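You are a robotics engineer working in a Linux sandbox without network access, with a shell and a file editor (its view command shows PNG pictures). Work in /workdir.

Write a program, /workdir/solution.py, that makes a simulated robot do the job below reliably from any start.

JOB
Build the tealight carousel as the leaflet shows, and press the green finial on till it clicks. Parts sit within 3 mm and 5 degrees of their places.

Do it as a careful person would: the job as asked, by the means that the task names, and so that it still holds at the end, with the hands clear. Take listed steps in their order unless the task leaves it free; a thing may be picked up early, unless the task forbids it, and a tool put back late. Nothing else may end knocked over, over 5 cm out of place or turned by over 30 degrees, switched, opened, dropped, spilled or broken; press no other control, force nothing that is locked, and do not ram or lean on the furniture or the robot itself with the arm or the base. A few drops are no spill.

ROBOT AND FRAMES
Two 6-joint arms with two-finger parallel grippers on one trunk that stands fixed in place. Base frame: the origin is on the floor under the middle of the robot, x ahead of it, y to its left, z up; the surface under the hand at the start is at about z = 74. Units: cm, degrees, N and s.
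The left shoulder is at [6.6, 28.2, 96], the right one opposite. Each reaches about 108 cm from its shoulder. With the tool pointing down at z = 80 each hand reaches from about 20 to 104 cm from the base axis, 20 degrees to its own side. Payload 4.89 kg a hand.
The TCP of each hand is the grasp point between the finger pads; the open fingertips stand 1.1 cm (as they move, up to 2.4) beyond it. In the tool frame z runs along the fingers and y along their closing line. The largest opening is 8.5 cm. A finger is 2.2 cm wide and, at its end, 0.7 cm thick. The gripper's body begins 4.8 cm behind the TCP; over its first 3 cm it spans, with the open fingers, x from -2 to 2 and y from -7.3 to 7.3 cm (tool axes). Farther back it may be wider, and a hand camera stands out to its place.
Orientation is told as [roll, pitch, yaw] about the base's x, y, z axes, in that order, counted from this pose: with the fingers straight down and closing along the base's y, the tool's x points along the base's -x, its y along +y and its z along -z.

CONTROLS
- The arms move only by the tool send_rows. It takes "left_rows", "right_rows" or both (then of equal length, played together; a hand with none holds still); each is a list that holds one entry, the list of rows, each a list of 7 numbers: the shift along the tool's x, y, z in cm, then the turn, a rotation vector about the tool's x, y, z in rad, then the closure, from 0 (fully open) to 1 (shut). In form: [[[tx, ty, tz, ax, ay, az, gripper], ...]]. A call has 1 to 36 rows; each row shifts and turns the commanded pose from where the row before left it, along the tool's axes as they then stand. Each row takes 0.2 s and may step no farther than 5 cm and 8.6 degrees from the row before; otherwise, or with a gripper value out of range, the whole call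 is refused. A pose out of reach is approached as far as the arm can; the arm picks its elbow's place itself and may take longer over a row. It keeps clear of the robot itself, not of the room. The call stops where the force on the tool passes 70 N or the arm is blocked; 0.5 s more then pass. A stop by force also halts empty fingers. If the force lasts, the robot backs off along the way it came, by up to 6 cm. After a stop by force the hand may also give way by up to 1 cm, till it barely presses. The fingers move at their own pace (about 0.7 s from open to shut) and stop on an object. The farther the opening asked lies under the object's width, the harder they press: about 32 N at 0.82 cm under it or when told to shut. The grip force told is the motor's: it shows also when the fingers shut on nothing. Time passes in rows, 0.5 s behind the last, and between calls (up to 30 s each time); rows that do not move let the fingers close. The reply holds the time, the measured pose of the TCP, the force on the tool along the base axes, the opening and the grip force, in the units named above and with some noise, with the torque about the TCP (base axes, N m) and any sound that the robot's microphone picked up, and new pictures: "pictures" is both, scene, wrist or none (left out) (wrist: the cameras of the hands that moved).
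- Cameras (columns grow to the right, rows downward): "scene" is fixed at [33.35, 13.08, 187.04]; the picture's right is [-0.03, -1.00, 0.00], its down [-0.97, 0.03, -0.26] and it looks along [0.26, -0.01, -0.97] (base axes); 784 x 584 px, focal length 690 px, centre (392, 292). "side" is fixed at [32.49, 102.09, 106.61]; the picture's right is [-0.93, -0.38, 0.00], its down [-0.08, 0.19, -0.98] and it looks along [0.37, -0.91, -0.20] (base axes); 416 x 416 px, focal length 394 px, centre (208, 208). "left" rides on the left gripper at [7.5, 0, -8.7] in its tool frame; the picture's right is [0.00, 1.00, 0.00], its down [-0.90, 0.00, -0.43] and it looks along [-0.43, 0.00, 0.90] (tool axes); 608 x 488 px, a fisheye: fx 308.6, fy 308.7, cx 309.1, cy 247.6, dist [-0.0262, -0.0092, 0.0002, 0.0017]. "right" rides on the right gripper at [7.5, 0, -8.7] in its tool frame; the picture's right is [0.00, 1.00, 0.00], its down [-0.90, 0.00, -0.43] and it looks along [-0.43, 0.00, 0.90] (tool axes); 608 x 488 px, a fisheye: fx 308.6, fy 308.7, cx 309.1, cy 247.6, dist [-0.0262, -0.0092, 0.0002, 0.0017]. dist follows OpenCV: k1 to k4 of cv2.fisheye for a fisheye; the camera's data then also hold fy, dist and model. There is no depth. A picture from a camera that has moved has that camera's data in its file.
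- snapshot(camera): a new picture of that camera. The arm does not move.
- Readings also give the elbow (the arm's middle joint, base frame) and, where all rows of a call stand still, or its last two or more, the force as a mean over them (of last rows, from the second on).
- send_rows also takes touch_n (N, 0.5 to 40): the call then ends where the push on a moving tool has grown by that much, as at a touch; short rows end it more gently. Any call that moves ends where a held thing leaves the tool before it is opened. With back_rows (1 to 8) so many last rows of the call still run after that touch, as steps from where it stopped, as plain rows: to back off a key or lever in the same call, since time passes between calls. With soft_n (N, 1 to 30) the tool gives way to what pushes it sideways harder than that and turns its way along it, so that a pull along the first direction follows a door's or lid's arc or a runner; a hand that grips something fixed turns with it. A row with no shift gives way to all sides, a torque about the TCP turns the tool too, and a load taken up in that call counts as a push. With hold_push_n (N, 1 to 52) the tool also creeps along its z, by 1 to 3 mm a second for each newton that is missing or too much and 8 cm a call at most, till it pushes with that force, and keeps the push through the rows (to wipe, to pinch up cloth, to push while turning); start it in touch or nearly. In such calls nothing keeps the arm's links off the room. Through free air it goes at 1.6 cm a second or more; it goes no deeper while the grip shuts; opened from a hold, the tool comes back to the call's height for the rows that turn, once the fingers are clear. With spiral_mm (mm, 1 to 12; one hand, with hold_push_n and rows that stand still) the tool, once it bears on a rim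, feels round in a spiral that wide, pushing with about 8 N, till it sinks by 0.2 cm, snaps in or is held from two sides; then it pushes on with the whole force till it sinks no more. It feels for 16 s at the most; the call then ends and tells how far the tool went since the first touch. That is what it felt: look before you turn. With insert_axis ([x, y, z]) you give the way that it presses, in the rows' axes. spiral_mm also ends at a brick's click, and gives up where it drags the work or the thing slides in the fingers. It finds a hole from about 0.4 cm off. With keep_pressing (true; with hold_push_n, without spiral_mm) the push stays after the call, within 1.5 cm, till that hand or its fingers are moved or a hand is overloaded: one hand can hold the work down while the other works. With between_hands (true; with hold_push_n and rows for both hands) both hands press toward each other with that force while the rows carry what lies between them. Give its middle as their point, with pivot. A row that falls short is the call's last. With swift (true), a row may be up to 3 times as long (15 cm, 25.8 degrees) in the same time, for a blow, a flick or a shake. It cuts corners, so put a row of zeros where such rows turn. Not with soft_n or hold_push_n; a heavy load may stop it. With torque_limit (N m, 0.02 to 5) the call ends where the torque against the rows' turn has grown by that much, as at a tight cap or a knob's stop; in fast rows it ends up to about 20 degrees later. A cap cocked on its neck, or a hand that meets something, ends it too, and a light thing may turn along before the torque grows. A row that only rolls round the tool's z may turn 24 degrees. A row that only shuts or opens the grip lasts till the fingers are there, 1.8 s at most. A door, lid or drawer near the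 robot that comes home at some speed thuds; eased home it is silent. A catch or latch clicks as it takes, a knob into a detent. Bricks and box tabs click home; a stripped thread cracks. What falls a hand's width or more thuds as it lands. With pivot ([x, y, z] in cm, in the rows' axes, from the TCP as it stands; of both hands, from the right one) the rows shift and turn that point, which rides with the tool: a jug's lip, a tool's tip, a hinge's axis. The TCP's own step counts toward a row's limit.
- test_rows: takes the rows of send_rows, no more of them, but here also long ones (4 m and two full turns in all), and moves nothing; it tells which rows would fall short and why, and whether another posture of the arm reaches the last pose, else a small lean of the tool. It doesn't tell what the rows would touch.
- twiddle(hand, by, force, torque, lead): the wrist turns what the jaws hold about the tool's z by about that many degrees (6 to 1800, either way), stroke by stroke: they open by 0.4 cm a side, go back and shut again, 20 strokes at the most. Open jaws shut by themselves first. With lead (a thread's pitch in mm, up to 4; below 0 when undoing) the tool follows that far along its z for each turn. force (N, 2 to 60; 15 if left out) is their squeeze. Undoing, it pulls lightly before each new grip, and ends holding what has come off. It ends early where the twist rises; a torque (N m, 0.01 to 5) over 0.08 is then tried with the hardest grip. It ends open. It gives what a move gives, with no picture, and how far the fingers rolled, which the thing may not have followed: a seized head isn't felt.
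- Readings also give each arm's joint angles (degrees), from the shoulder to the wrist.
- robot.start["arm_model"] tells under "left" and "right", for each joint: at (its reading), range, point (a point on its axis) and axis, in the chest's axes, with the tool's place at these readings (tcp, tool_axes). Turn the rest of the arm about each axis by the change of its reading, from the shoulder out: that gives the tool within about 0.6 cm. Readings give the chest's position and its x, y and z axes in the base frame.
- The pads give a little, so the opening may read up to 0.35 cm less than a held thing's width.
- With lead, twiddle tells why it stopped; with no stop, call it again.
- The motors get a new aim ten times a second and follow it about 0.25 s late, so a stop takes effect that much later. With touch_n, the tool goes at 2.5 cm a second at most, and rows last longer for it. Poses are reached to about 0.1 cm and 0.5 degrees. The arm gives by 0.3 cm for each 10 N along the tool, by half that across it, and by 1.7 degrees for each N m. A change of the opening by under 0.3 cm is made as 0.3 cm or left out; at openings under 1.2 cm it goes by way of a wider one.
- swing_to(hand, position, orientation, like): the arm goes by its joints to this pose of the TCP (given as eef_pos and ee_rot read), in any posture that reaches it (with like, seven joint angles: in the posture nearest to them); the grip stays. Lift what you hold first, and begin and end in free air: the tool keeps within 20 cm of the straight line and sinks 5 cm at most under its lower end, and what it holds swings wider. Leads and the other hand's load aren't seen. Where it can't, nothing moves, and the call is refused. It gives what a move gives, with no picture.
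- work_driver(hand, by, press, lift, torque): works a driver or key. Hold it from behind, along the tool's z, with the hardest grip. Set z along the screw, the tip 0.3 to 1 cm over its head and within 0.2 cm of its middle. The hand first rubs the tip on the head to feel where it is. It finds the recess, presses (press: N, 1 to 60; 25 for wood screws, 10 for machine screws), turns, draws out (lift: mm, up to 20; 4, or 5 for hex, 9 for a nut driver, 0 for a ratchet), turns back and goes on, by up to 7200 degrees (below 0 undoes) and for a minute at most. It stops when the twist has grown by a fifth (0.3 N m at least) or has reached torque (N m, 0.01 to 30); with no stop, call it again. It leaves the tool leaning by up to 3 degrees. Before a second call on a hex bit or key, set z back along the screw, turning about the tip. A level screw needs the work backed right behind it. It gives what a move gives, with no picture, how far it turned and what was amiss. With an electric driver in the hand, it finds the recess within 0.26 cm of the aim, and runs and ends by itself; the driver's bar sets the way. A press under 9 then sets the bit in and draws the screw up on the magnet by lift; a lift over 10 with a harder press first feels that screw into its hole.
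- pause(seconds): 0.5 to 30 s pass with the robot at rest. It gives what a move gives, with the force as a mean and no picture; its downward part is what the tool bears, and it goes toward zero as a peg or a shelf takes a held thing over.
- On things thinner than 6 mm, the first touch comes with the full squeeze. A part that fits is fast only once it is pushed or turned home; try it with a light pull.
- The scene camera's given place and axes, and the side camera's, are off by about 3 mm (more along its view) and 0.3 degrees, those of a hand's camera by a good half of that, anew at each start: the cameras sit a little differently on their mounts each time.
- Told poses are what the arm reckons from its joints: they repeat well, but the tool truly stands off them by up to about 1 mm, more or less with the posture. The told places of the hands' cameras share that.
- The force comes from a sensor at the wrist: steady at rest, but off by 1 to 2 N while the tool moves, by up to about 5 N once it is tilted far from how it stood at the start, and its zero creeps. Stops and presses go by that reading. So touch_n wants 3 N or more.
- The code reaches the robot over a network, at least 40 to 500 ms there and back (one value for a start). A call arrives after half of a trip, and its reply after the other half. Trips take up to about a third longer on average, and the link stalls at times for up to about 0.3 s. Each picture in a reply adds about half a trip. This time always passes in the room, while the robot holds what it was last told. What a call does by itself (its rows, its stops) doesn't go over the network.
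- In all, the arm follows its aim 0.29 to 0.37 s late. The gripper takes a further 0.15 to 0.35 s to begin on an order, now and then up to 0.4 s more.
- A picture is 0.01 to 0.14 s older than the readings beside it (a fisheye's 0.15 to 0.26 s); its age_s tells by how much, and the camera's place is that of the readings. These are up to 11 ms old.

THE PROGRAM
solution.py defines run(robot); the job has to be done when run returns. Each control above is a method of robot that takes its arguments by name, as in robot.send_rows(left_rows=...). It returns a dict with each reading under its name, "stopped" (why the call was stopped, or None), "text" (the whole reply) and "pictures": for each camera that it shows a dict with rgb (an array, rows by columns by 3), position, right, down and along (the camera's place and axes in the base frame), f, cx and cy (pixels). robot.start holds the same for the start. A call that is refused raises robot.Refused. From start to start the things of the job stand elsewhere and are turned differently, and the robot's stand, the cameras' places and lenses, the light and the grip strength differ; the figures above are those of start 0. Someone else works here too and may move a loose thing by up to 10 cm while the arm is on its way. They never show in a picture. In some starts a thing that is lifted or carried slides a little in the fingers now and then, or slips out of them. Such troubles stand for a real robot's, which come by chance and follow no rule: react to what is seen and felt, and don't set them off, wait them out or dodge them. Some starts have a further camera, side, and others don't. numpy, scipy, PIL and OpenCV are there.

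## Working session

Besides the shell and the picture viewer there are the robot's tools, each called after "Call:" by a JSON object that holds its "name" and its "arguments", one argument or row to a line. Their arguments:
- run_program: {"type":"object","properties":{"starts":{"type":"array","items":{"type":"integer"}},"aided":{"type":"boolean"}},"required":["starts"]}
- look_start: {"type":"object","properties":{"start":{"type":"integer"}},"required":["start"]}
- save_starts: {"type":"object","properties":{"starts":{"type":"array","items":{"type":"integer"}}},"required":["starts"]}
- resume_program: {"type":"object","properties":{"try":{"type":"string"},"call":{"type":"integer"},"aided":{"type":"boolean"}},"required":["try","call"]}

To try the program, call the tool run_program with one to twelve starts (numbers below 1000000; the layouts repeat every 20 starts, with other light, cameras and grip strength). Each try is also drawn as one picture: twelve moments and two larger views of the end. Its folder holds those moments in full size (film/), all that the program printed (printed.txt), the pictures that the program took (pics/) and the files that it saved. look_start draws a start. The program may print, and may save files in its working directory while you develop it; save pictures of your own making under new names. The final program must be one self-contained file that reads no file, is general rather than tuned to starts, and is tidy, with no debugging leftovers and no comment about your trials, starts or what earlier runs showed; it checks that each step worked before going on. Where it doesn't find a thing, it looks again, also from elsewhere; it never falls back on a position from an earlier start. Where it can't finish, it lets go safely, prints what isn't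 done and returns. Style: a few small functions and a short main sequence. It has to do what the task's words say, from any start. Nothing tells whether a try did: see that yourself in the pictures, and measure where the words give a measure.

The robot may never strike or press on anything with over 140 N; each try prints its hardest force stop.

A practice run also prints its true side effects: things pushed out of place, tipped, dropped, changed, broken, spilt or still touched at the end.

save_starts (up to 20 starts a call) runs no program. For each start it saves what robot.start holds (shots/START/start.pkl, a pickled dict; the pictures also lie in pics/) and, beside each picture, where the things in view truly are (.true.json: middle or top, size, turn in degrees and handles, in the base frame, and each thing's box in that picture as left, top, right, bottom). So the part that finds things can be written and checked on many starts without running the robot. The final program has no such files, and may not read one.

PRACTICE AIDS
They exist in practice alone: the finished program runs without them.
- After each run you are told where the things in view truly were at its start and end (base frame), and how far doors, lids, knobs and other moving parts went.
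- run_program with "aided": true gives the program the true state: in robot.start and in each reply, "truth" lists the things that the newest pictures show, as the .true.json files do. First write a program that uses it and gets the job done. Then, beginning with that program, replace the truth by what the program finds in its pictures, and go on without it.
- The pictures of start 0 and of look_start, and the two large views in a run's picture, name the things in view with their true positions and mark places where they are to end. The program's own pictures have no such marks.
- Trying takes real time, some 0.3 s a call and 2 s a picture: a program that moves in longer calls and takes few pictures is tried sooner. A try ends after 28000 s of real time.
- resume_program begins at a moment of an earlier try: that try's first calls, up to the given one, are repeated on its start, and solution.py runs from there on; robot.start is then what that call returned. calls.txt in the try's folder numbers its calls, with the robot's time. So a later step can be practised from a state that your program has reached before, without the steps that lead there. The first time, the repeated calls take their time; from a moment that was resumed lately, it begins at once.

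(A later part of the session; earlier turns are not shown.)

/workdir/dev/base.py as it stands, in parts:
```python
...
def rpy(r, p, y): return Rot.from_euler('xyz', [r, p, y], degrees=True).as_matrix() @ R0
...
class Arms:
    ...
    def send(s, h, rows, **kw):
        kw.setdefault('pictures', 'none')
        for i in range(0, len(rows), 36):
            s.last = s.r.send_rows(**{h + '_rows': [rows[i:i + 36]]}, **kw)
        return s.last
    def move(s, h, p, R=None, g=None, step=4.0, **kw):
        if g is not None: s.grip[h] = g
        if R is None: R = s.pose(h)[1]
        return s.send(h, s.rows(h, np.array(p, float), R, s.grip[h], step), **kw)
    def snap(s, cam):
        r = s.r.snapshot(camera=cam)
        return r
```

```bash
cd /workdir; cat > dev/vw.py <<'EOF'
import numpy as np, cv2, pickle
def proj(pic, P):
    P = np.asarray(P, float); d = P - np.array(pic['position'], float)
    x, y, z = d @ np.array(pic['right']), d @ np.array(pic['down']), d @ np.array(pic['along'])
    if 'dist' not in pic:
        return np.stack([pic['cx'] + pic['f'] * x / z, pic['cy'] + pic['f'] * y / z], -1)
    r = np.hypot(x, y) + 1e-12; t = np.arctan2(r, z); k = pic['dist']; t2 = t * t
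    s = t * (1 + t2 * (k[0] + t2 * (k[1] + t2 * (k[2] + t2 * k[3])))) / r
    return np.stack([pic['cx'] + pic['f'] * s * x, pic['cy'] + pic['fy'] * s * y], -1)
def plane(pic, o, u, v, w, h):
    """picture of a plane: origin o at centre, u,v = per pixel steps"""
    X, Y = np.meshgrid(np.arange(w) - w / 2, np.arange(h) - h / 2)
    P = np.array(o) + X[..., None] * np.array(u) + Y[..., None] * np.array(v)
    q = proj(pic, P).astype(np.float32)
    return cv2.remap(pic['rgb'], q[..., 0], q[..., 1], cv2.INTER_CUBIC)
def crop(pic, P, half=60, k=4):
    q = proj(pic, P); im = cv2.getRectSubPix(pic['rgb'], (2*half+1, 2*half+1), (float(round(q[0])), float(round(q[1]))))
    return cv2.resize(im, None, fx=k, fy=k, interpolation=cv2.INTER_CUBIC)
def grid(ims, n):
    h = max(i.shape[0] for i in ims); w = max(i.shape[1] for i in ims)
    out = np.zeros((h * ((len(ims) + n - 1) // n), w * n, 3), np.uint8)
    for k, i in enumerate(ims): out[(k // n) * h:(k // n) * h + i.shape[0], (k % n) * w:(k % n) * w + i.shape[1]] = i
    return out
def save(name, im): cv2.imwrite('/workdir/v/' + name, np.ascontiguousarray(im[..., ::-1]))
EOF
cd dev; python3 -c "
from vw import *
S=pickle.load(open('../runs/003_start0/shots.pkl','rb'))
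for i,s in enumerate(S): print(i,s['tag'],s['pos'],s['rot'])
print({k:v for k,v in S[10]['pic'].items() if k!='rgb'})
save('a.png',grid([s['pic']['rgb'][::-1,::-1][130:] for s in S[:6]],2))
"
```

```text
0 leaf [87.01, 54.05, 100.95] [0.5, -40.0, -0.2]
1 leaf [86.98, 41.96, 101.02] [-0.2, -40.1, 0.3]
2 leaf [87.07, 30.01, 101.04] [-0.2, -40.1, 0.3]
3 leaf [80.93, 30.11, 90.0] [0.4, -39.9, -0.7]
4 leaf [81.01, 41.85, 89.97] [-0.2, -39.7, 0.2]
5 leaf [80.95, 54.06, 89.99] [-0.3, -40.2, 0.1]
6 mast [61.24, 36.78, 90.02] [-0.1, 0.1, 0.1]
7 mast [59.69, 38.39, 90.02] [-0.2, 0.2, 89.9]
8 mast [59.68, 35.23, 90.01] [-0.3, 0.2, -89.9]
9 spindle [61.72, 23.49, 84.53] [0.3, -0.2, 0.0]
10 spindle [60.88, 24.68, 84.51] [-0.2, -0.1, 59.9]
11 spindle [60.95, 22.16, 84.62] [-0.2, 0.2, -60.0]
12 tea [69.66, 24.67, 84.19] [-0.2, -0.2, 0.0]
13 base [65.31, 7.77, 85.95] [0.0, 0.3, 0.1]
14 base [63.78, 6.3, 86.05] [0.2, 0.2, -90.5]
15 base [63.82, 6.32, 80.94] [0.2, -0.3, -89.8]
16 base [65.29, 7.81, 80.98] [-0.1, 0.3, 0.3]
17 tea [49.05, 10.15, 79.33] [0.2, 0.1, 0.2]
18 tea [47.57, 8.76, 79.37] [-0.1, 0.1, -90.2]
19 hub [37.91, 11.94, 79.52] [0.1, 0.0, -90.0]
20 hub [39.4, 13.53, 79.64] [-0.2, 0.1, 0.1]
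21 hub [37.89, 15.04, 79.63] [0.0, 0.0, 89.9]
22 vane3 [36.94, -2.24, 87.91] [-0.1, -0.1, -0.1]
23 vane3 [37.04, -2.34, 80.06] [0.0, 0.0, -0.1]
24 vane3 [36.52, -1.2, 79.98] [0.0, 0.0, 45.3]
25 vane3 [35.51, -0.84, 79.98] [0.0, 0.0, 89.9]
26 vane3 [34.41, -1.25, 79.98] [0.0, 0.0, 135.4]
27 vane3 [35.31, -2.13, 79.99] [0.0, -0.1, -146.6]
28 vane3 [35.32, -2.03, 79.98] [0.0, -0.1, -146.7]
29 vane4 [35.32, -2.03, 79.98] [0.0, -0.1, -146.7]
30 vane4 [35.22, -2.06, 79.99] [0.7, 0.0, -146.2]
31 vane4 [35.23, -2.05, 80.0] [0.7, 0.0, -146.2]
32 vane4 [47.17, -19.47, 80.0] [0.3, 0.0, 45.0]
33 vane4 [46.1, -19.01, 79.97] [0.0, 0.1, 90.1]
34 vane4 [45.05, -19.4, 80.0] [-0.1, 0.0, 134.9]
35 finial [50.98, -16.05, 78.77] [0.1, 0.0, 134.8]
36 finial [52.11, -15.6, 78.84] [-0.1, 0.1, 90.1]
37 finial [52.98, -15.79, 78.78] [-0.1, 0.1, 56.1]
38 finial [53.63, -17.11, 78.75] [0.2, -0.2, 0.1]
39 finial [53.32, -18.01, 78.83] [0.1, 0.1, -34.2]
40 finial [52.13, -18.59, 78.82] [0.1, -0.1, -90.0]
41 finial [51.25, -18.34, 78.81] [-0.3, -0.2, -124.1]
42 holder [66.98, -18.97, 81.81] [-0.2, 0.0, 0.5]
{'position': array([57.07, 18.1 , 93.18]), 'right': array([-0.864 ,  0.5034, -0.0043]), 'down': array([0.452 , 0.7797, 0.4335]), 'along': array([ 0.2215,  0.3726, -0.9011]), 'f': 308.6, 'cx': 309.1, 'cy': 247.6, 'fy': 308.7, 'dist': array([-0.0262, -0.0092,  0.0002,  0.0017]), 'model': 'fisheye', 'age_s': 0.193}
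```

View /workdir/v/a.png

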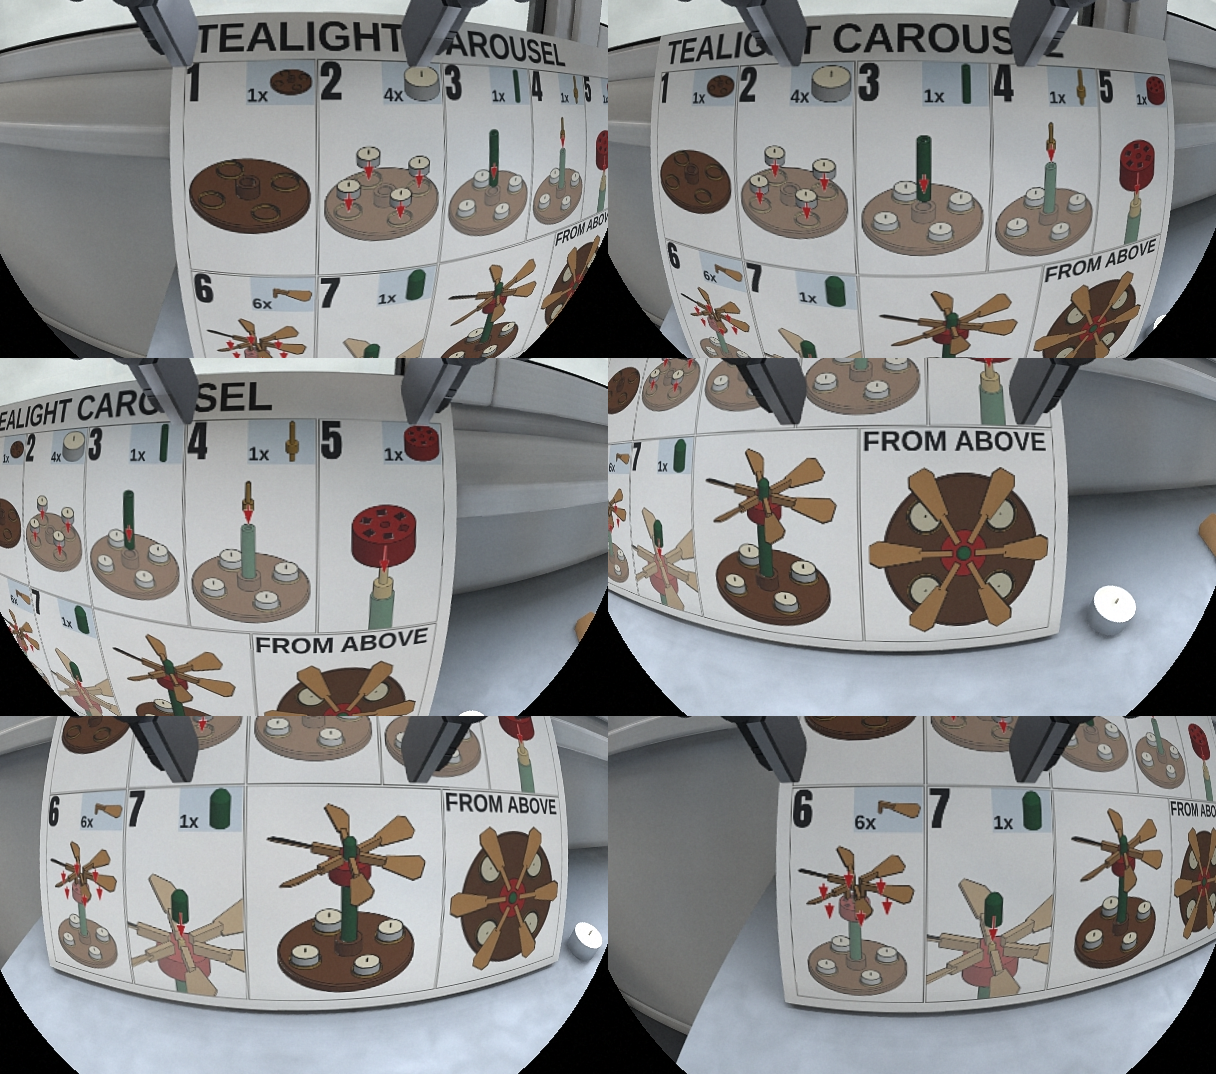

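```bash
cd /workdir/dev; python3 -c "
from vw import *
S=pickle.load(open('../runs/003_start0/shots.pkl','rb'))
a=S[2]['pic']['rgb'][::-1,::-1][130:]
b=cv2.resize(a[50:280,180:450],None,fx=3,fy=3,interpolation=cv2.INTER_CUBIC)
a=S[4]['pic']['rgb'][::-1,::-1][130:]
c=cv2.resize(a[70:300,120:440],None,fx=3,fy=3,interpolation=cv2.INTER_CUBIC)
save('a.png',np.hstack([b,c]))
P={'mast':[59.7,36.8,82],'spindle':[60.2,23.4,78],'tea':[47.6,10.2,75.5],'hub':[37.9,13.5,76],'finial':[52.1,-17.1,75]}
ims=[crop(S[i]['pic'],P[S[i]['tag']],60,3)[::-1,::-1] for i in (6,7,9,10,17,19,20,35,36,37,39,41)]
save('b.png',grid(ims,4))
"
```

```text
(no output)
```

View /workdir/v/a.png

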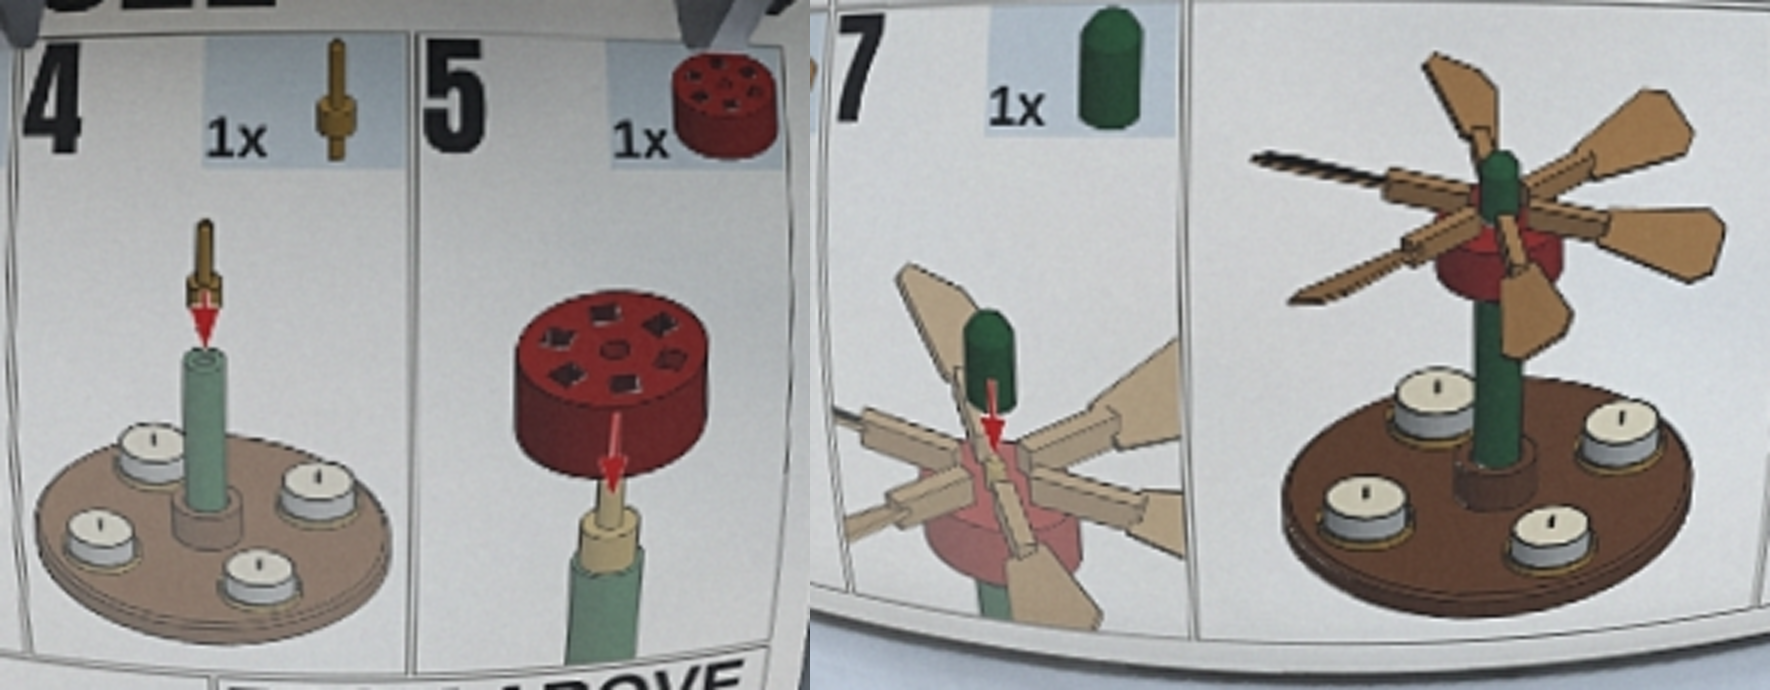

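View /workdir/v/b.png

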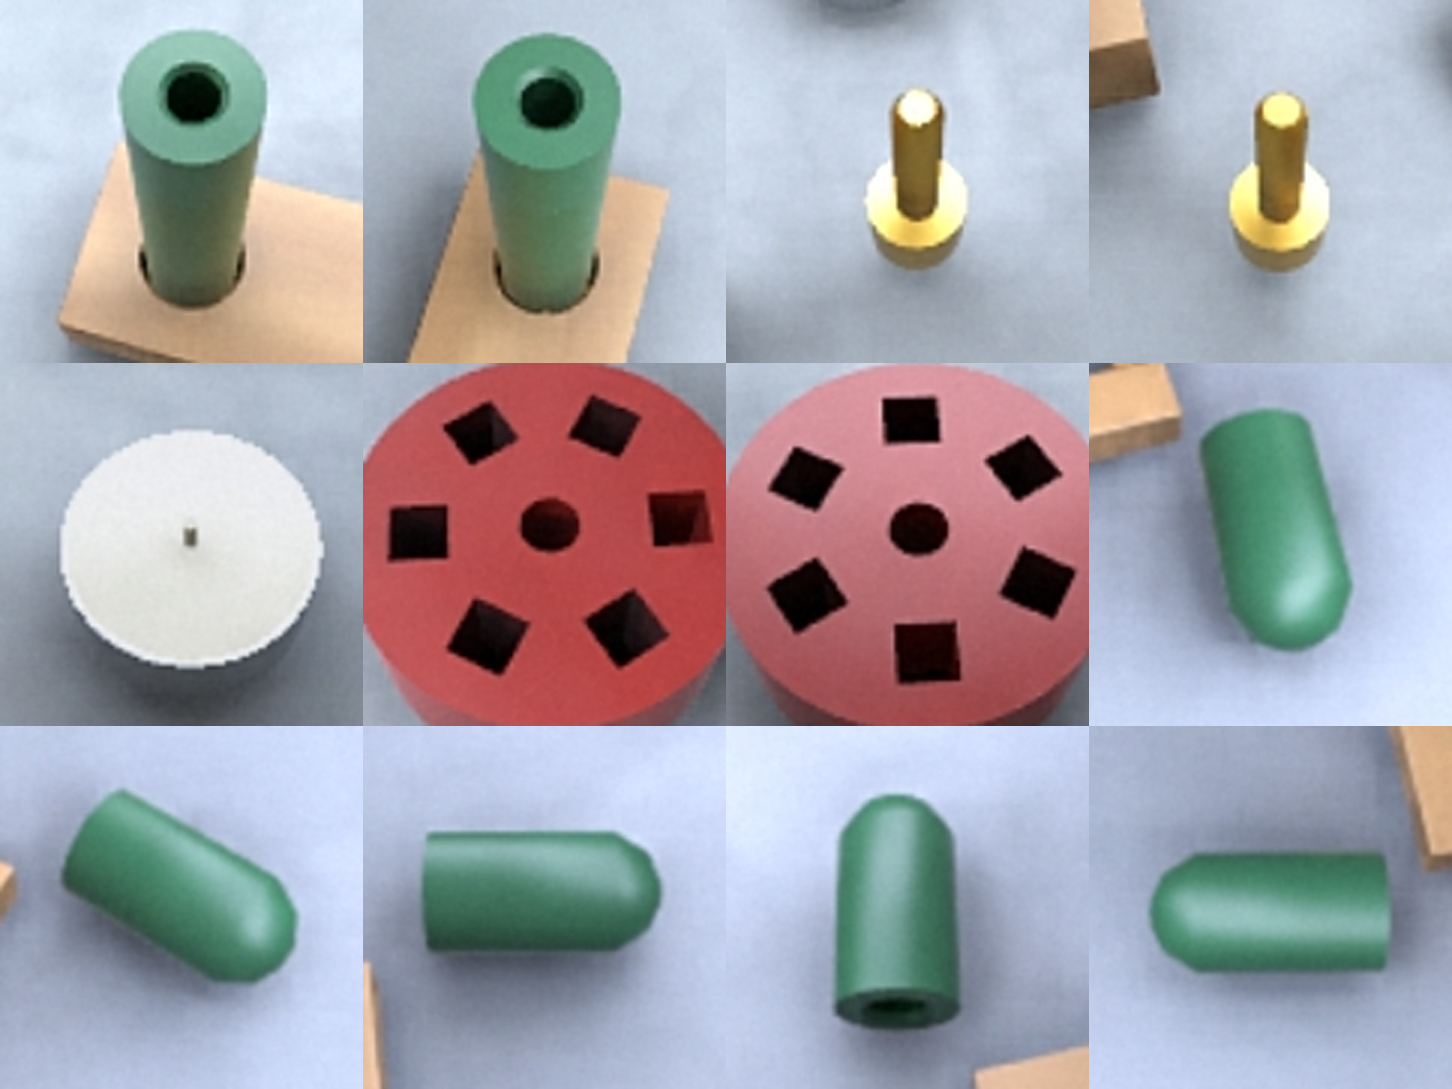

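```bash
cd /workdir/dev; python3 -c "
from vw import *
S=pickle.load(open('../runs/003_start0/shots.pkl','rb'))
P={'vane3':[35.5,-2.3,75],'vane4':[46.1,-20.5,75]}
ims=[crop(S[i]['pic'],P[S[i]['tag']],125,2)[::-1,::-1] for i in (23,25,27,32,33,34)]
save('a.png',grid(ims,3))
save('b.png',grid([S[i]['pic']['rgb'] for i in (13,16,42,17)],2))
"
```

```text
(no output)
```

View /workdir/v/a.png

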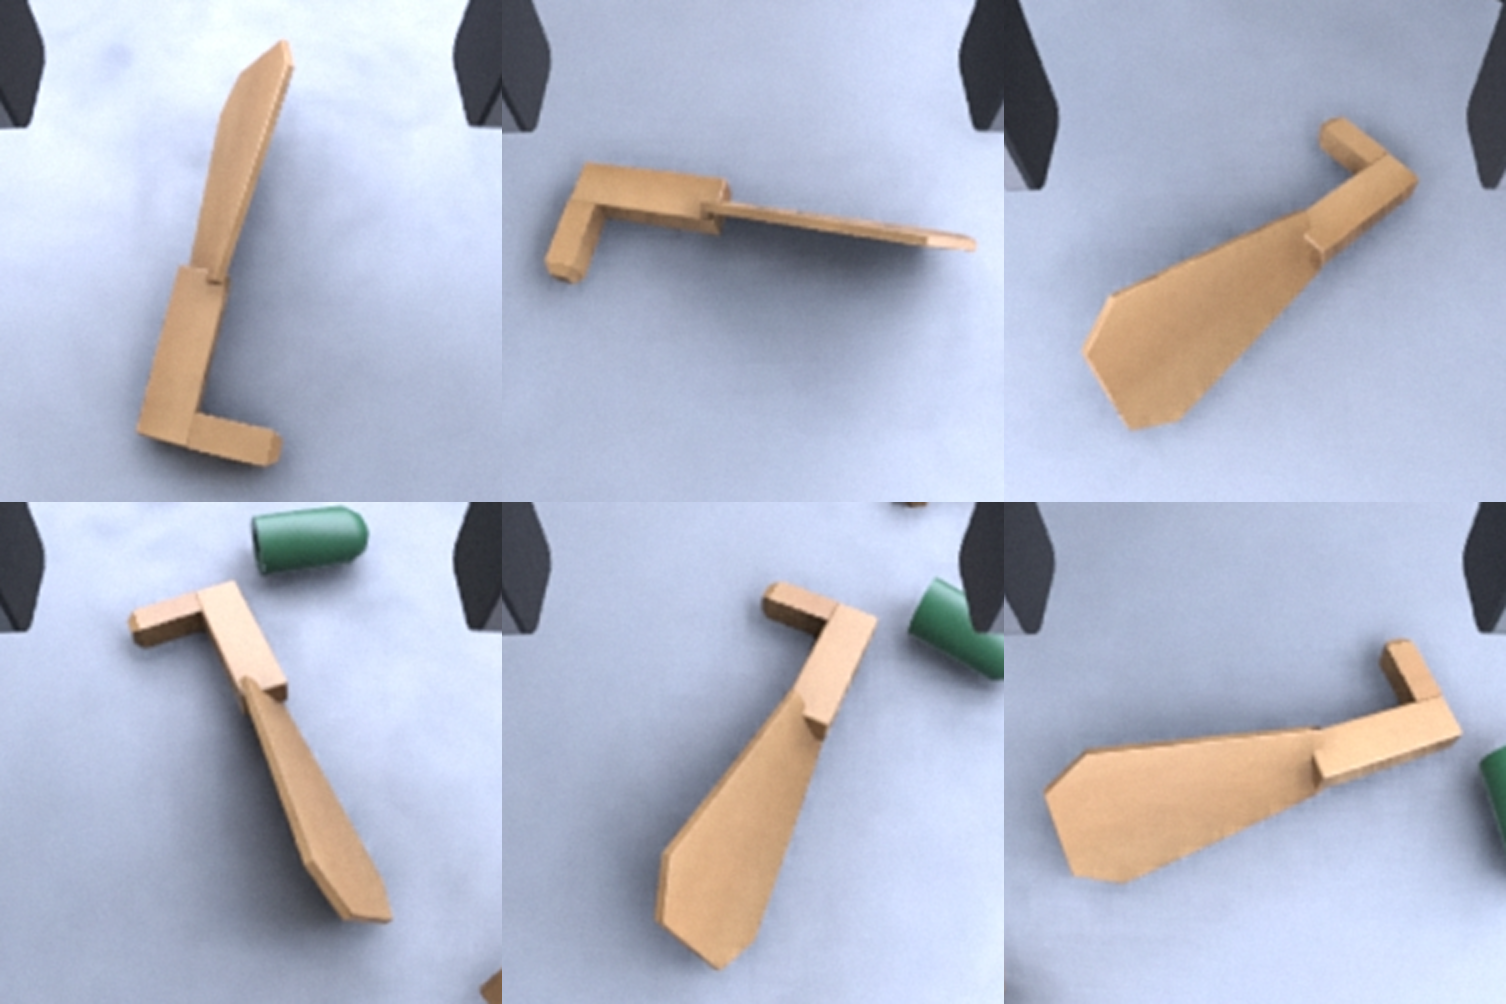

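View /workdir/v/b.png

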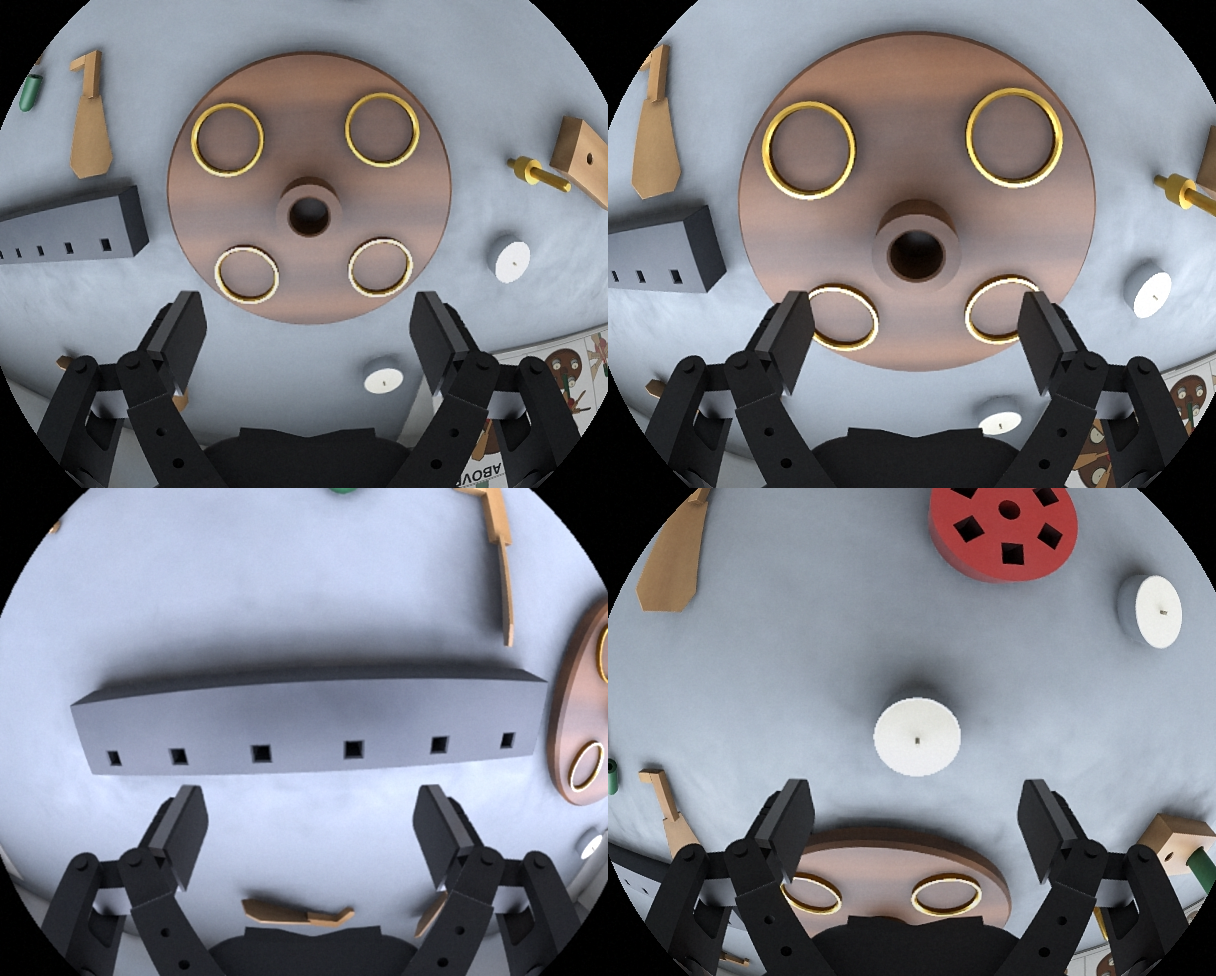

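```bash
cd /workdir/dev
python3 -c "
from vw import *
from base import *
ims=[]
for s in range(20):
    d=pickle.load(open(f'../shots/{s}/start.pkl','rb'))
    o=[]
    for h in ('left','right'):
        p=d['pictures'][h]; R=rpy(*d[h+'_ee_rot'])
        C=R.T@np.array([p['right'],p['down'],p['along']]).T
        g=p['rgb'].astype(float).mean(2)
        # finger tip position
        dark=g<70
        col=dark[270:330,184:192].mean(1); col2=dark[270:330,420:430].mean(1)
        row=dark[320:328,190:230].mean(0); row2=dark[320:328,390:430].mean(0)
        o+= [np.round(R.T@(p['position']-d[h+'_eef_pos']),2), np.round(C[:,2],3), round(60-col.sum(),1), round(60-col2.sum(),1), round(row.sum(),1), round(40-row2.sum(),1)]
        if s<6 and h=='right': ims.append(cv2.resize(p['rgb'][280:410,130:230],None,fx=3,fy=3,interpolation=cv2.INTER_NEAREST))
    print(s,*o)
save('a.png',grid(ims,6))
"
```

```text
0 [ 7.55 -0.11 -8.68] [-0.433 -0.     0.901] 28.8 25.5 15.0 22.4 [ 7.45  0.07 -8.7 ] [-0.432  0.     0.902] 43.0 35.4 2.4 33.9
1 [ 7.45 -0.07 -8.67] [-0.429 -0.     0.903] 33.4 47.9 2.2 32.6 [ 7.53  0.05 -8.69] [-0.43   0.     0.903] 30.1 27.1 4.6 18.8
2 [ 7.54  0.1  -8.69] [-0.43   0.001  0.903] 33.4 24.5 18.6 16.4 [ 7.5  -0.07 -8.68] [-0.431  0.     0.903] 48.9 32.3 0.6 28.9
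3 [ 7.51 -0.07 -8.72] [-0.429 -0.002  0.903] 37.1 49.6 26.6 39.9 [ 7.5   0.06 -8.68] [-0.429 -0.001  0.903] 45.6 25.1 20.1 23.9
4 [ 7.61  0.02 -8.67] [-0.43  -0.001  0.903] 32.0 37.3 18.0 6.0 [ 7.44 -0.03 -8.68] [-0.43  -0.     0.903] 52.1 43.9 0.0 39.2
5 [ 7.43 -0.08 -8.66] [-0.432  0.001  0.902] 43.4 34.1 22.4 27.6 [ 7.58  0.07 -8.68] [-0.432  0.001  0.902] 40.1 22.5 21.0 19.2
6 [ 7.61  0.   -8.68] [-0.43   0.     0.903] 32.5 24.8 15.6 24.4 [ 7.43 -0.03 -8.72] [-0.429  0.     0.903] 38.2 25.7 17.4 18.8
7 [ 7.57  0.09 -8.68] [-0.43  -0.     0.903] 29.4 17.5 19.0 22.6 [ 7.49 -0.07 -8.69] [-0.431  0.001  0.902] 29.0 28.9 9.8 28.4
8 [ 7.42  0.06 -8.65] [-0.43  -0.     0.903] 33.9 51.8 31.9 40.0 [ 7.61 -0.06 -8.68] [-0.43  -0.     0.903] 34.2 21.5 19.0 24.0
9 [ 7.59  0.04 -8.69] [-0.429 -0.001  0.903] 35.9 27.8 11.9 23.5 [ 7.43 -0.02 -8.68] [-0.43  -0.002  0.903] 24.1 21.1 16.0 16.6
10 [ 7.6   0.05 -8.71] [-0.431 -0.     0.903] 31.4 29.4 18.2 2.5 [ 7.47  0.   -8.71] [-0.431 -0.     0.903] 53.1 50.5 0.0 37.1
11 [ 7.55 -0.11 -8.7 ] [-0.432 -0.     0.902] 19.1 21.6 17.0 23.0 [ 7.47  0.08 -8.65] [-0.432  0.     0.902] 23.8 23.2 15.0 19.0
12 [ 7.51 -0.13 -8.64] [-0.43   0.     0.903] 49.4 51.8 0.0 40.0 [ 7.52  0.1  -8.69] [-0.43   0.001  0.903] 31.1 30.6 17.9 17.0
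13 [ 7.53  0.11 -8.69] [-0.43  -0.002  0.903] 21.5 23.0 15.0 6.8 [ 7.53 -0.08 -8.69] [-0.43  -0.002  0.903] 50.0 46.2 0.0 40.0
14 [ 7.43 -0.08 -8.69] [-0.43   0.002  0.903] 47.6 46.7 0.8 38.9 [ 7.54  0.03 -8.67] [-0.431  0.002  0.902] 33.5 31.2 15.9 19.8
15 [ 7.46 -0.07 -8.67] [-0.43   0.001  0.903] 23.2 28.0 9.6 19.0 [ 7.54  0.07 -8.71] [-0.432  0.001  0.902] 31.1 33.1 16.4 17.1
16 [ 7.58 -0.07 -8.66] [-0.431 -0.001  0.902] 43.1 43.3 14.1 35.8 [ 7.42  0.07 -8.65] [-0.431 -0.001  0.902] 25.1 30.4 21.2 18.1
17 [ 7.57  0.06 -8.71] [-0.43   0.001  0.903] 27.8 27.8 11.8 25.9 [ 7.45 -0.05 -8.7 ] [-0.431  0.001  0.902] 40.2 24.5 9.4 21.4
18 [ 7.48  0.07 -8.72] [-0.432 -0.     0.902] 32.1 30.3 15.6 33.4 [ 7.53 -0.04 -8.72] [-0.432  0.     0.902] 47.8 24.1 0.0 26.5
19 [ 7.4  -0.04 -8.67] [-0.431  0.     0.902] 39.0 39.3 15.6 31.8 [ 7.57  0.06 -8.68] [-0.43   0.001  0.903] 42.4 24.4 1.2 21.9
```

```bash
cd /workdir/dev; python3 -c "
from vw import *
ims=[]
for s in (0,2,4,5,9,11):
    d=pickle.load(open(f'../shots/{s}/start.pkl','rb'))
    p=d['pictures']['left']
    g=(255*(p['rgb'][280:488,130:230]/255.)**0.6).astype(np.uint8)
    im=cv2.resize(g,None,fx=3,fy=3,interpolation=cv2.INTER_NEAREST).copy()
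    for y in (36,330,460,550): cv2.line(im,(0,y),(300,y),(255,0,0),1)
    for x in (96,144,230): cv2.line(im,(x,0),(x,700),(255,0,0),1)
    ims.append(im)
save('a.png',grid(ims,6))
"
```

```text
(no output)
```

View /workdir/v/a.png

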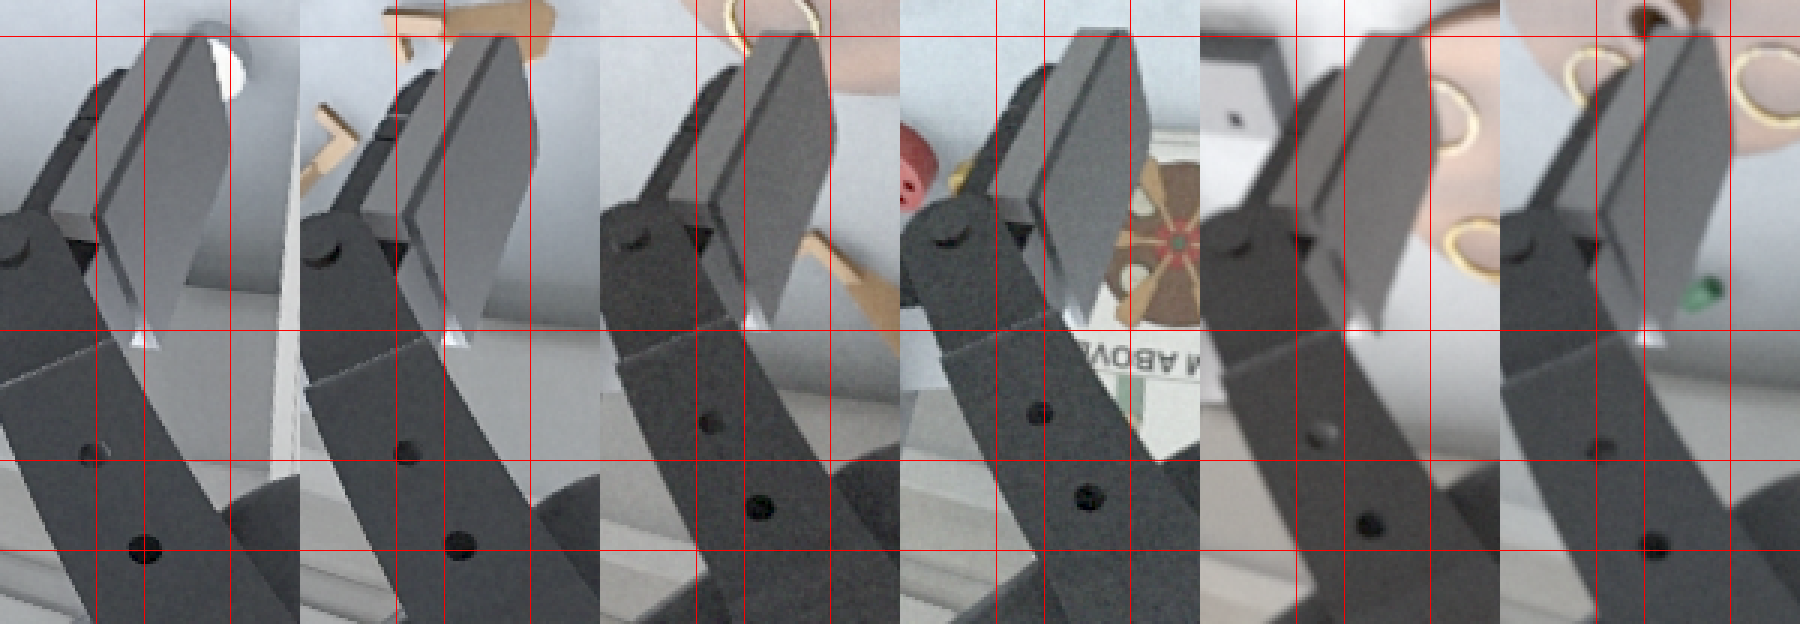

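```bash
cd /workdir; cat > solution.py <<'EOF'
import sys; sys.path.insert(0, '/workdir/dev')
from base import *
def run(robot):
    A = Arms(robot); shots=[]
    def show(t, h='right'): print(t, A.last['clock'], A.last[h+'_eef_pos'], A.last[h+'_ee_rot'], A.last[h+'_finger_gap'], A.last[h+'_finger_force'], A.last[h+'_force'], A.last['stopped'])
    def shot(h, tag):
        p = A.snap(h)['pictures'][h]
        shots.append(dict(tag=tag, pic=p, hand=h, last={k:v for k,v in A.last.items() if k!='pictures'}))
    A.move('right', [50, -30, 95], rpy(0, 0, 0)); show('moved')
    for i in range(3):
        A.last = robot.pause(seconds=0.5); show('pause')
    for i in range(3):
        A.send('right', [[0,0,0,0,0,0,0]]); show('zero row')
    for i in range(4):
        A.move('right', [50, -30, 95], rpy(0, 0, 0)); show('again')
    for i in range(6):
        A.send('right', [[0.02,0,0,0,0,0,0]]); show('0.02')
    for i in range(6):
        A.send('right', [[-0.02,0,0,0,0,0,0]]); show('-0.02')
    for i in range(3):
        A.send('right', [[0,3,0,0,0,0,0]]*2); show('y6')
        A.send('right', [[0,-3,0,0,0,0,0]]*2); show('-y6')
    for i in range(2):
        A.send('right', [[0,3,0,0,0,0,0]]+[[0,1,0,0,0,0,0]]*2+[[0,.25,0,0,0,0,0]]*4); show('y6 smooth')
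        A.send('right', [[0,-3,0,0,0,0,0]]+[[0,-1,0,0,0,0,0]]*2+[[0,-.25,0,0,0,0,0]]*4); show('-y6 smooth')
    A.move('right', [48, -42, 88], rpy(0, 0, 90)); show('moved')
    for g in (0,.2,.4,.5,.6,.7,.8,.9,1):
        A.move('right', [48, -42, 88], rpy(0, 0, 90), g); show(f'g{g}'); shot('right','own')
    A.move('right', [50, -12, 100], rpy(0, 0, 0), 0)
    A.move('left', [50, 25, 105], rpy(0, 0, 0), 0)
    A.move('left', [50, 10, 108], rpy(-65, 0, 0), 0); show('L','left')
    A.move('left', [50, 10, 108], rpy(-65, 0, 0)@Rot.from_euler('z',90,degrees=True).as_matrix(), 0); show('L','left')
    for yaw,g in ((0,0),(0,1),(-90,1),(-90,.8),(-90,.5),(-90,0),(-135,.8)):
        A.move('right', [50, -12, 100], rpy(0, 0, yaw), g); show('R'); shot('left','other')
    pickle.dump(shots, open('shots.pkl','wb'))
    print(robot.test_rows(right_rows=[[[-60,0,0,0,0,0,0]]]))
    print(robot.test_rows(right_rows=[[[0,0,2,0,0,0,0]]]))
EOF
```

```text
(no output)
```

Call:
{"name": "run_program", "arguments": {
  "starts": [0]
}}

```text
start 0: the program ran to its end; ended at 88 s after 72 calls; force stops 0; side effects: none; picture: runs/004_start0/film.png
truly, at the start (base frame, cm): carousel base middle [63.8, 7.8, 76.0], turned -86.0 degrees; tealight middle [40.6, 22.2, 75.1], turned -24.0 degrees; tealight middle [68.1, 24.7, 75.1], turned 98.0 degrees; tealight middle [80.8, 14.9, 75.1], turned 24.0 degrees; tealight middle [47.6, 10.2, 75.1], turned 122.0 degrees; green mast middle [59.7, 36.8, 80.3], turned 74.0 degrees; brass spindle middle [60.2, 23.4, 77.5], turned -126.0 degrees; red hub middle [37.9, 13.5, 75.3], turned -176.0 degrees; wooden vane middle [55.9, -9.3, 75.1], turned 3.0 degrees; wooden vane middle [83.3, -6.9, 75.1], turned -20.0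 degrees; wooden vane middle [84.3, -19.7, 75.1], turned -119.0 degrees; wooden vane middle [35.5, -2.3, 75.1], turned -13.0 degrees; wooden vane middle [46.1, -20.5, 75.1], turned -114.0 degrees; wooden vane middle [48.6, -32.6, 75.1], turned 111.0 degrees; green finial middle [52.1, -17.1, 74.9], turned -34.0 degrees; vane holder middle [65.5, -19.1, 75.4], turned -87.0 degrees
truly, at the end (base frame, cm): carousel base middle [63.8, 7.8, 76.0], turned -86.0 degrees; tealight middle [40.6, 22.2, 75.1], turned -24.0 degrees; tealight middle [68.1, 24.7, 75.1], turned 98.0 degrees; tealight middle [80.8, 14.9, 75.1], turned 24.0 degrees; tealight middle [47.6, 10.2, 75.1], turned 122.0 degrees; green mast middle [59.7, 36.8, 80.3], turned 74.0 degrees; brass spindle middle [60.2, 23.4, 77.5], turned -126.0 degrees; red hub middle [37.9, 13.5, 75.3], turned -176.0 degrees; wooden vane middle [55.9, -9.3, 75.1], turned 3.0 degrees; wooden vane middle [83.3, -6.9, 75.1], turned -20.0 degrees; wooden vane middle [84.3, -19.7, 75.1], turned -119.0 degrees; wooden vane middle [35.5, -2.3, 75.1], turned -13.0 degrees; wooden vane middle [46.1, -20.5, 75.1], turned -114.0 degrees; wooden vane middle [48.6, -32.6, 75.1], turned 111.0 degrees; green finial middle [52.1, -17.1, 74.9], turned -34.0 degrees; vane holder middle [65.5, -19.1, 75.4], turned -87.0 degrees
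8, 94.96] [0.0, 0.0, -0.1] 8.53 0.0 [-0.4, -0.3, -0.1] None
-y6 smooth 37.0 [49.98, -29.97, 94.99] [0.0, 0.0, -0.1] 8.53 0.1 [-0.2, 0.4, -0.3] None
y6 smooth 39.2 [50.01, -23.98, 94.99] [0.0, 0.0, -0.1] 8.53 0.1 [0.1, -0.3, -0.4] None
-y6 smooth 41.5 [49.96, -30.02, 94.99] [0.0, 0.0, -0.1] 8.53 0.1 [-0.4, 0.2, 0.0] None
moved 44.7 [48.0, -42.0, 88.04] [0.2, 0.2, 90.2] 8.53 0.0 [0.0, 0.0, 0.1] None
g0 45.8 [48.02, -41.99, 88.05] [-0.3, -0.2, 90.0] 8.53 0.2 [-0.2, -0.1, 0.0] None
g0.2 47.7 [48.0, -42.0, 87.94] [0.2, -0.3, 89.9] 6.84 0.0 [-0.3, 0.2, 0.3] None
g0.4 49.7 [48.0, -41.97, 88.05] [0.2, 0.2, 89.9] 5.13 0.0 [-0.2, -0.1, -0.2] None
g0.5 51.7 [48.01, -41.98, 87.96] [-0.3, 0.3, 89.9] 4.23 0.0 [-0.1, 0.1, 0.0] None
g0.6 53.6 [48.02, -41.98, 87.96] [0.2, -0.3, 89.9] 3.45 0.0 [-0.1, -0.1, 0.1] None
g0.7 55.6 [47.99, -42.09, 88.07] [-0.3, 0.3, 90.4] 2.52 0.1 [-0.5, -0.4, -0.4] None
g0.8 57.6 [48.0, -42.0, 87.93] [0.2, -0.3, 89.8] 1.71 0.0 [-0.2, 0.0, 0.1] None
g0.9 59.5 [47.98, -41.96, 88.08] [-0.3, 0.3, 89.8] 0.87 0.1 [-0.3, 0.1, -0.3] None
g1 61.5 [47.99, -41.98, 87.99] [0.2, -0.3, 90.3] 0.0 25.8 [0.0, -0.4, -0.1] None
L 69.4 [49.98, 9.97, 108.01] [-65.0, 0.2, -0.1] 8.53 0.1 [-0.6, -2.1, -3.9] None
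L 72.6 [50.0, 9.96, 107.98] [0.2, -64.8, -90.2] 8.53 0.0 [-0.7, -2.9, -3.3] None
R 73.7 [50.07, -11.99, 100.01] [-0.4, 0.4, -0.2] 8.53 0.0 [-0.3, -0.1, -0.2] None
R 75.6 [49.96, -11.98, 100.03] [0.2, -0.2, 0.4] 0.0 26.1 [0.3, -0.4, -0.3] None
R 79.2 [49.95, -12.04, 99.99] [-0.2, 0.0, -90.4] 0.0 25.5 [0.1, 0.0, -0.2] None
R 81.2 [49.95, -11.95, 99.98] [-0.2, 0.0, -89.7] 1.68 0.0 [-0.2, -0.4, -0.2] None
R 83.2 [50.02, -12.06, 99.98] [0.2, -0.1, -90.2] 4.29 0.0 [-0.3, 0.2, 0.1] None
R 85.2 [50.01, -11.96, 100.03] [0.2, -0.1, -90.1] 8.53 0.1 [-0.4, -0.1, 0.1] None
R 87.5 [49.99, -12.07, 100.0] [-0.2, 0.1, -134.8] 1.71 0.1 [-0.5, 0.0, -0.3] None
{'stopped': None, 'text': "right hand would fall short: row 1 (row 1: the arm would meet the robot's body; short by 23.1 cm and 0.0 degrees; no clear posture reaches the last pose from here; it does with the tool turned by [11.0, 11.0, 0.0] degrees about the base axes)", 'right hand would fall short': "row 1 (row 1: the arm would meet the robot's body; short by 23.1 cm and 0.0 degrees; no clear posture reaches the last pose from here; it does with the tool turned by [11.0, 11.0, 0.0] degrees about the base axes)", 'pictures': {}}
{'stopped': None, 'text': 'every row is in reach', 'every row is in reach': '', 'pictures': {}}
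```

```bash
cd /workdir; head -32 runs/004_start0/printed.txt; cd dev;  python3 -c "
from vw import *
S=pickle.load(open('../runs/004_start0/shots.pkl','rb'))
save('a.png',grid([S[i]['pic']['rgb'] for i in (9,12,14,0,5,8)],3))
"
```

```text
moved 1.9 [49.95, -30.05, 94.96] [0.1, -0.2, -0.1] 8.53 0.0 [0.0, -0.1, -0.1] None
pause 3.1 [49.98, -30.01, 94.96] [0.0, 0.0, -0.1] 8.53 0.1 [-0.1, 0.0, -0.2] None
pause 4.4 [49.98, -30.01, 94.96] [0.0, 0.0, -0.1] 8.53 0.1 [-0.2, 0.1, -0.3] None
pause 5.6 [49.98, -30.01, 94.96] [0.0, 0.0, -0.1] 8.53 0.0 [0.0, 0.1, 0.0] None
zero row 6.6 [49.98, -30.01, 94.96] [0.0, 0.0, -0.1] 8.53 0.1 [-0.1, 0.2, -0.2] None
zero row 7.6 [49.98, -30.02, 94.96] [0.0, 0.0, -0.1] 8.53 0.2 [-0.3, 0.0, 0.0] None
zero row 8.7 [49.98, -30.02, 94.96] [0.0, 0.0, -0.1] 8.53 0.1 [0.0, 0.1, -0.1] None
again 9.7 [49.98, -29.98, 95.04] [0.0, 0.0, -0.1] 8.53 0.1 [0.0, 0.1, -0.3] None
again 10.7 [50.09, -30.02, 94.94] [0.0, 0.0, 0.5] 8.53 0.2 [-0.4, -0.1, -0.3] None
again 11.7 [49.97, -30.0, 95.05] [0.0, 0.0, -0.1] 8.53 0.1 [0.0, -0.1, -0.3] None
again 12.7 [49.98, -30.0, 95.04] [0.0, 0.0, -0.1] 8.53 0.0 [-0.1, -0.4, -0.5] None
0.02 13.8 [49.98, -30.0, 95.04] [0.0, 0.0, -0.1] 8.53 0.0 [-0.1, -0.3, -0.4] None
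0.02 14.8 [49.98, -30.0, 95.04] [0.0, 0.0, -0.1] 8.53 0.1 [0.0, -0.3, -0.3] None
0.02 15.9 [49.98, -30.0, 95.04] [0.0, 0.0, -0.1] 8.53 0.1 [-0.1, -0.2, -0.5] None
0.02 16.9 [49.9, -30.02, 95.05] [0.0, 0.0, -0.1] 8.53 0.0 [-0.1, -0.1, -0.2] None
0.02 17.9 [49.9, -30.02, 95.04] [0.0, 0.0, -0.1] 8.53 0.1 [-0.2, -0.1, -0.2] None
0.02 19.0 [49.9, -30.02, 95.04] [0.0, 0.0, -0.1] 8.53 0.1 [-0.1, -0.2, 0.1] None
-0.02 20.0 [49.9, -30.02, 95.04] [0.0, 0.0, -0.1] 8.53 0.1 [-0.1, -0.1, 0.0] None
-0.02 21.0 [49.9, -30.02, 95.04] [0.0, 0.0, -0.1] 8.53 0.1 [-0.2, -0.3, -0.2] None
-0.02 22.1 [49.9, -30.02, 95.04] [0.0, 0.0, -0.1] 8.53 0.1 [-0.1, -0.3, -0.1] None
-0.02 23.1 [49.9, -30.02, 95.04] [0.0, 0.0, -0.1] 8.53 0.0 [-0.2, -0.2, -0.2] None
-0.02 24.2 [50.0, -30.01, 95.06] [0.0, 0.0, -0.1] 8.53 0.0 [-0.4, 0.1, -0.2] None
-0.02 25.2 [50.0, -30.01, 95.06] [0.0, 0.0, -0.1] 8.53 0.0 [-0.5, 0.2, 0.0] None
y6 26.4 [50.03, -23.98, 94.97] [-0.2, 0.0, -0.1] 8.53 0.1 [-0.6, -0.3, -0.2] None
-y6 27.7 [50.03, -30.0, 94.98] [0.2, 0.0, -0.1] 8.53 0.0 [-0.5, 0.5, -0.1] None
y6 28.9 [50.02, -24.0, 94.98] [-0.2, 0.0, -0.1] 8.53 0.1 [-0.4, -0.1, -0.3] None
-y6 30.1 [49.93, -30.0, 95.0] [0.2, 0.0, -0.1] 8.53 0.2 [-0.2, 0.4, -0.4] None
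y6 31.3 [50.01, -23.93, 94.99] [-0.2, 0.0, -0.1] 8.53 0.0 [0.0, 0.4, -0.5] None
-y6 32.5 [50.01, -29.99, 94.99] [0.2, 0.0, -0.1] 8.53 0.1 [-0.4, -0.3, -0.4] None
y6 smooth 34.8 [50.02, -23.98, 94.96] [0.0, 0.0, -0.1] 8.53 0.0 [-0.4, -0.3, -0.1] None
-y6 smooth 37.0 [49.98, -29.97, 94.99] [0.0, 0.0, -0.1] 8.53 0.1 [-0.2, 0.4, -0.3] None
y6 smooth 39.2 [50.01, -23.98, 94.99] [0.0, 0.0, -0.1] 8.53 0.1 [0.1, -0.3, -0.4] None
```

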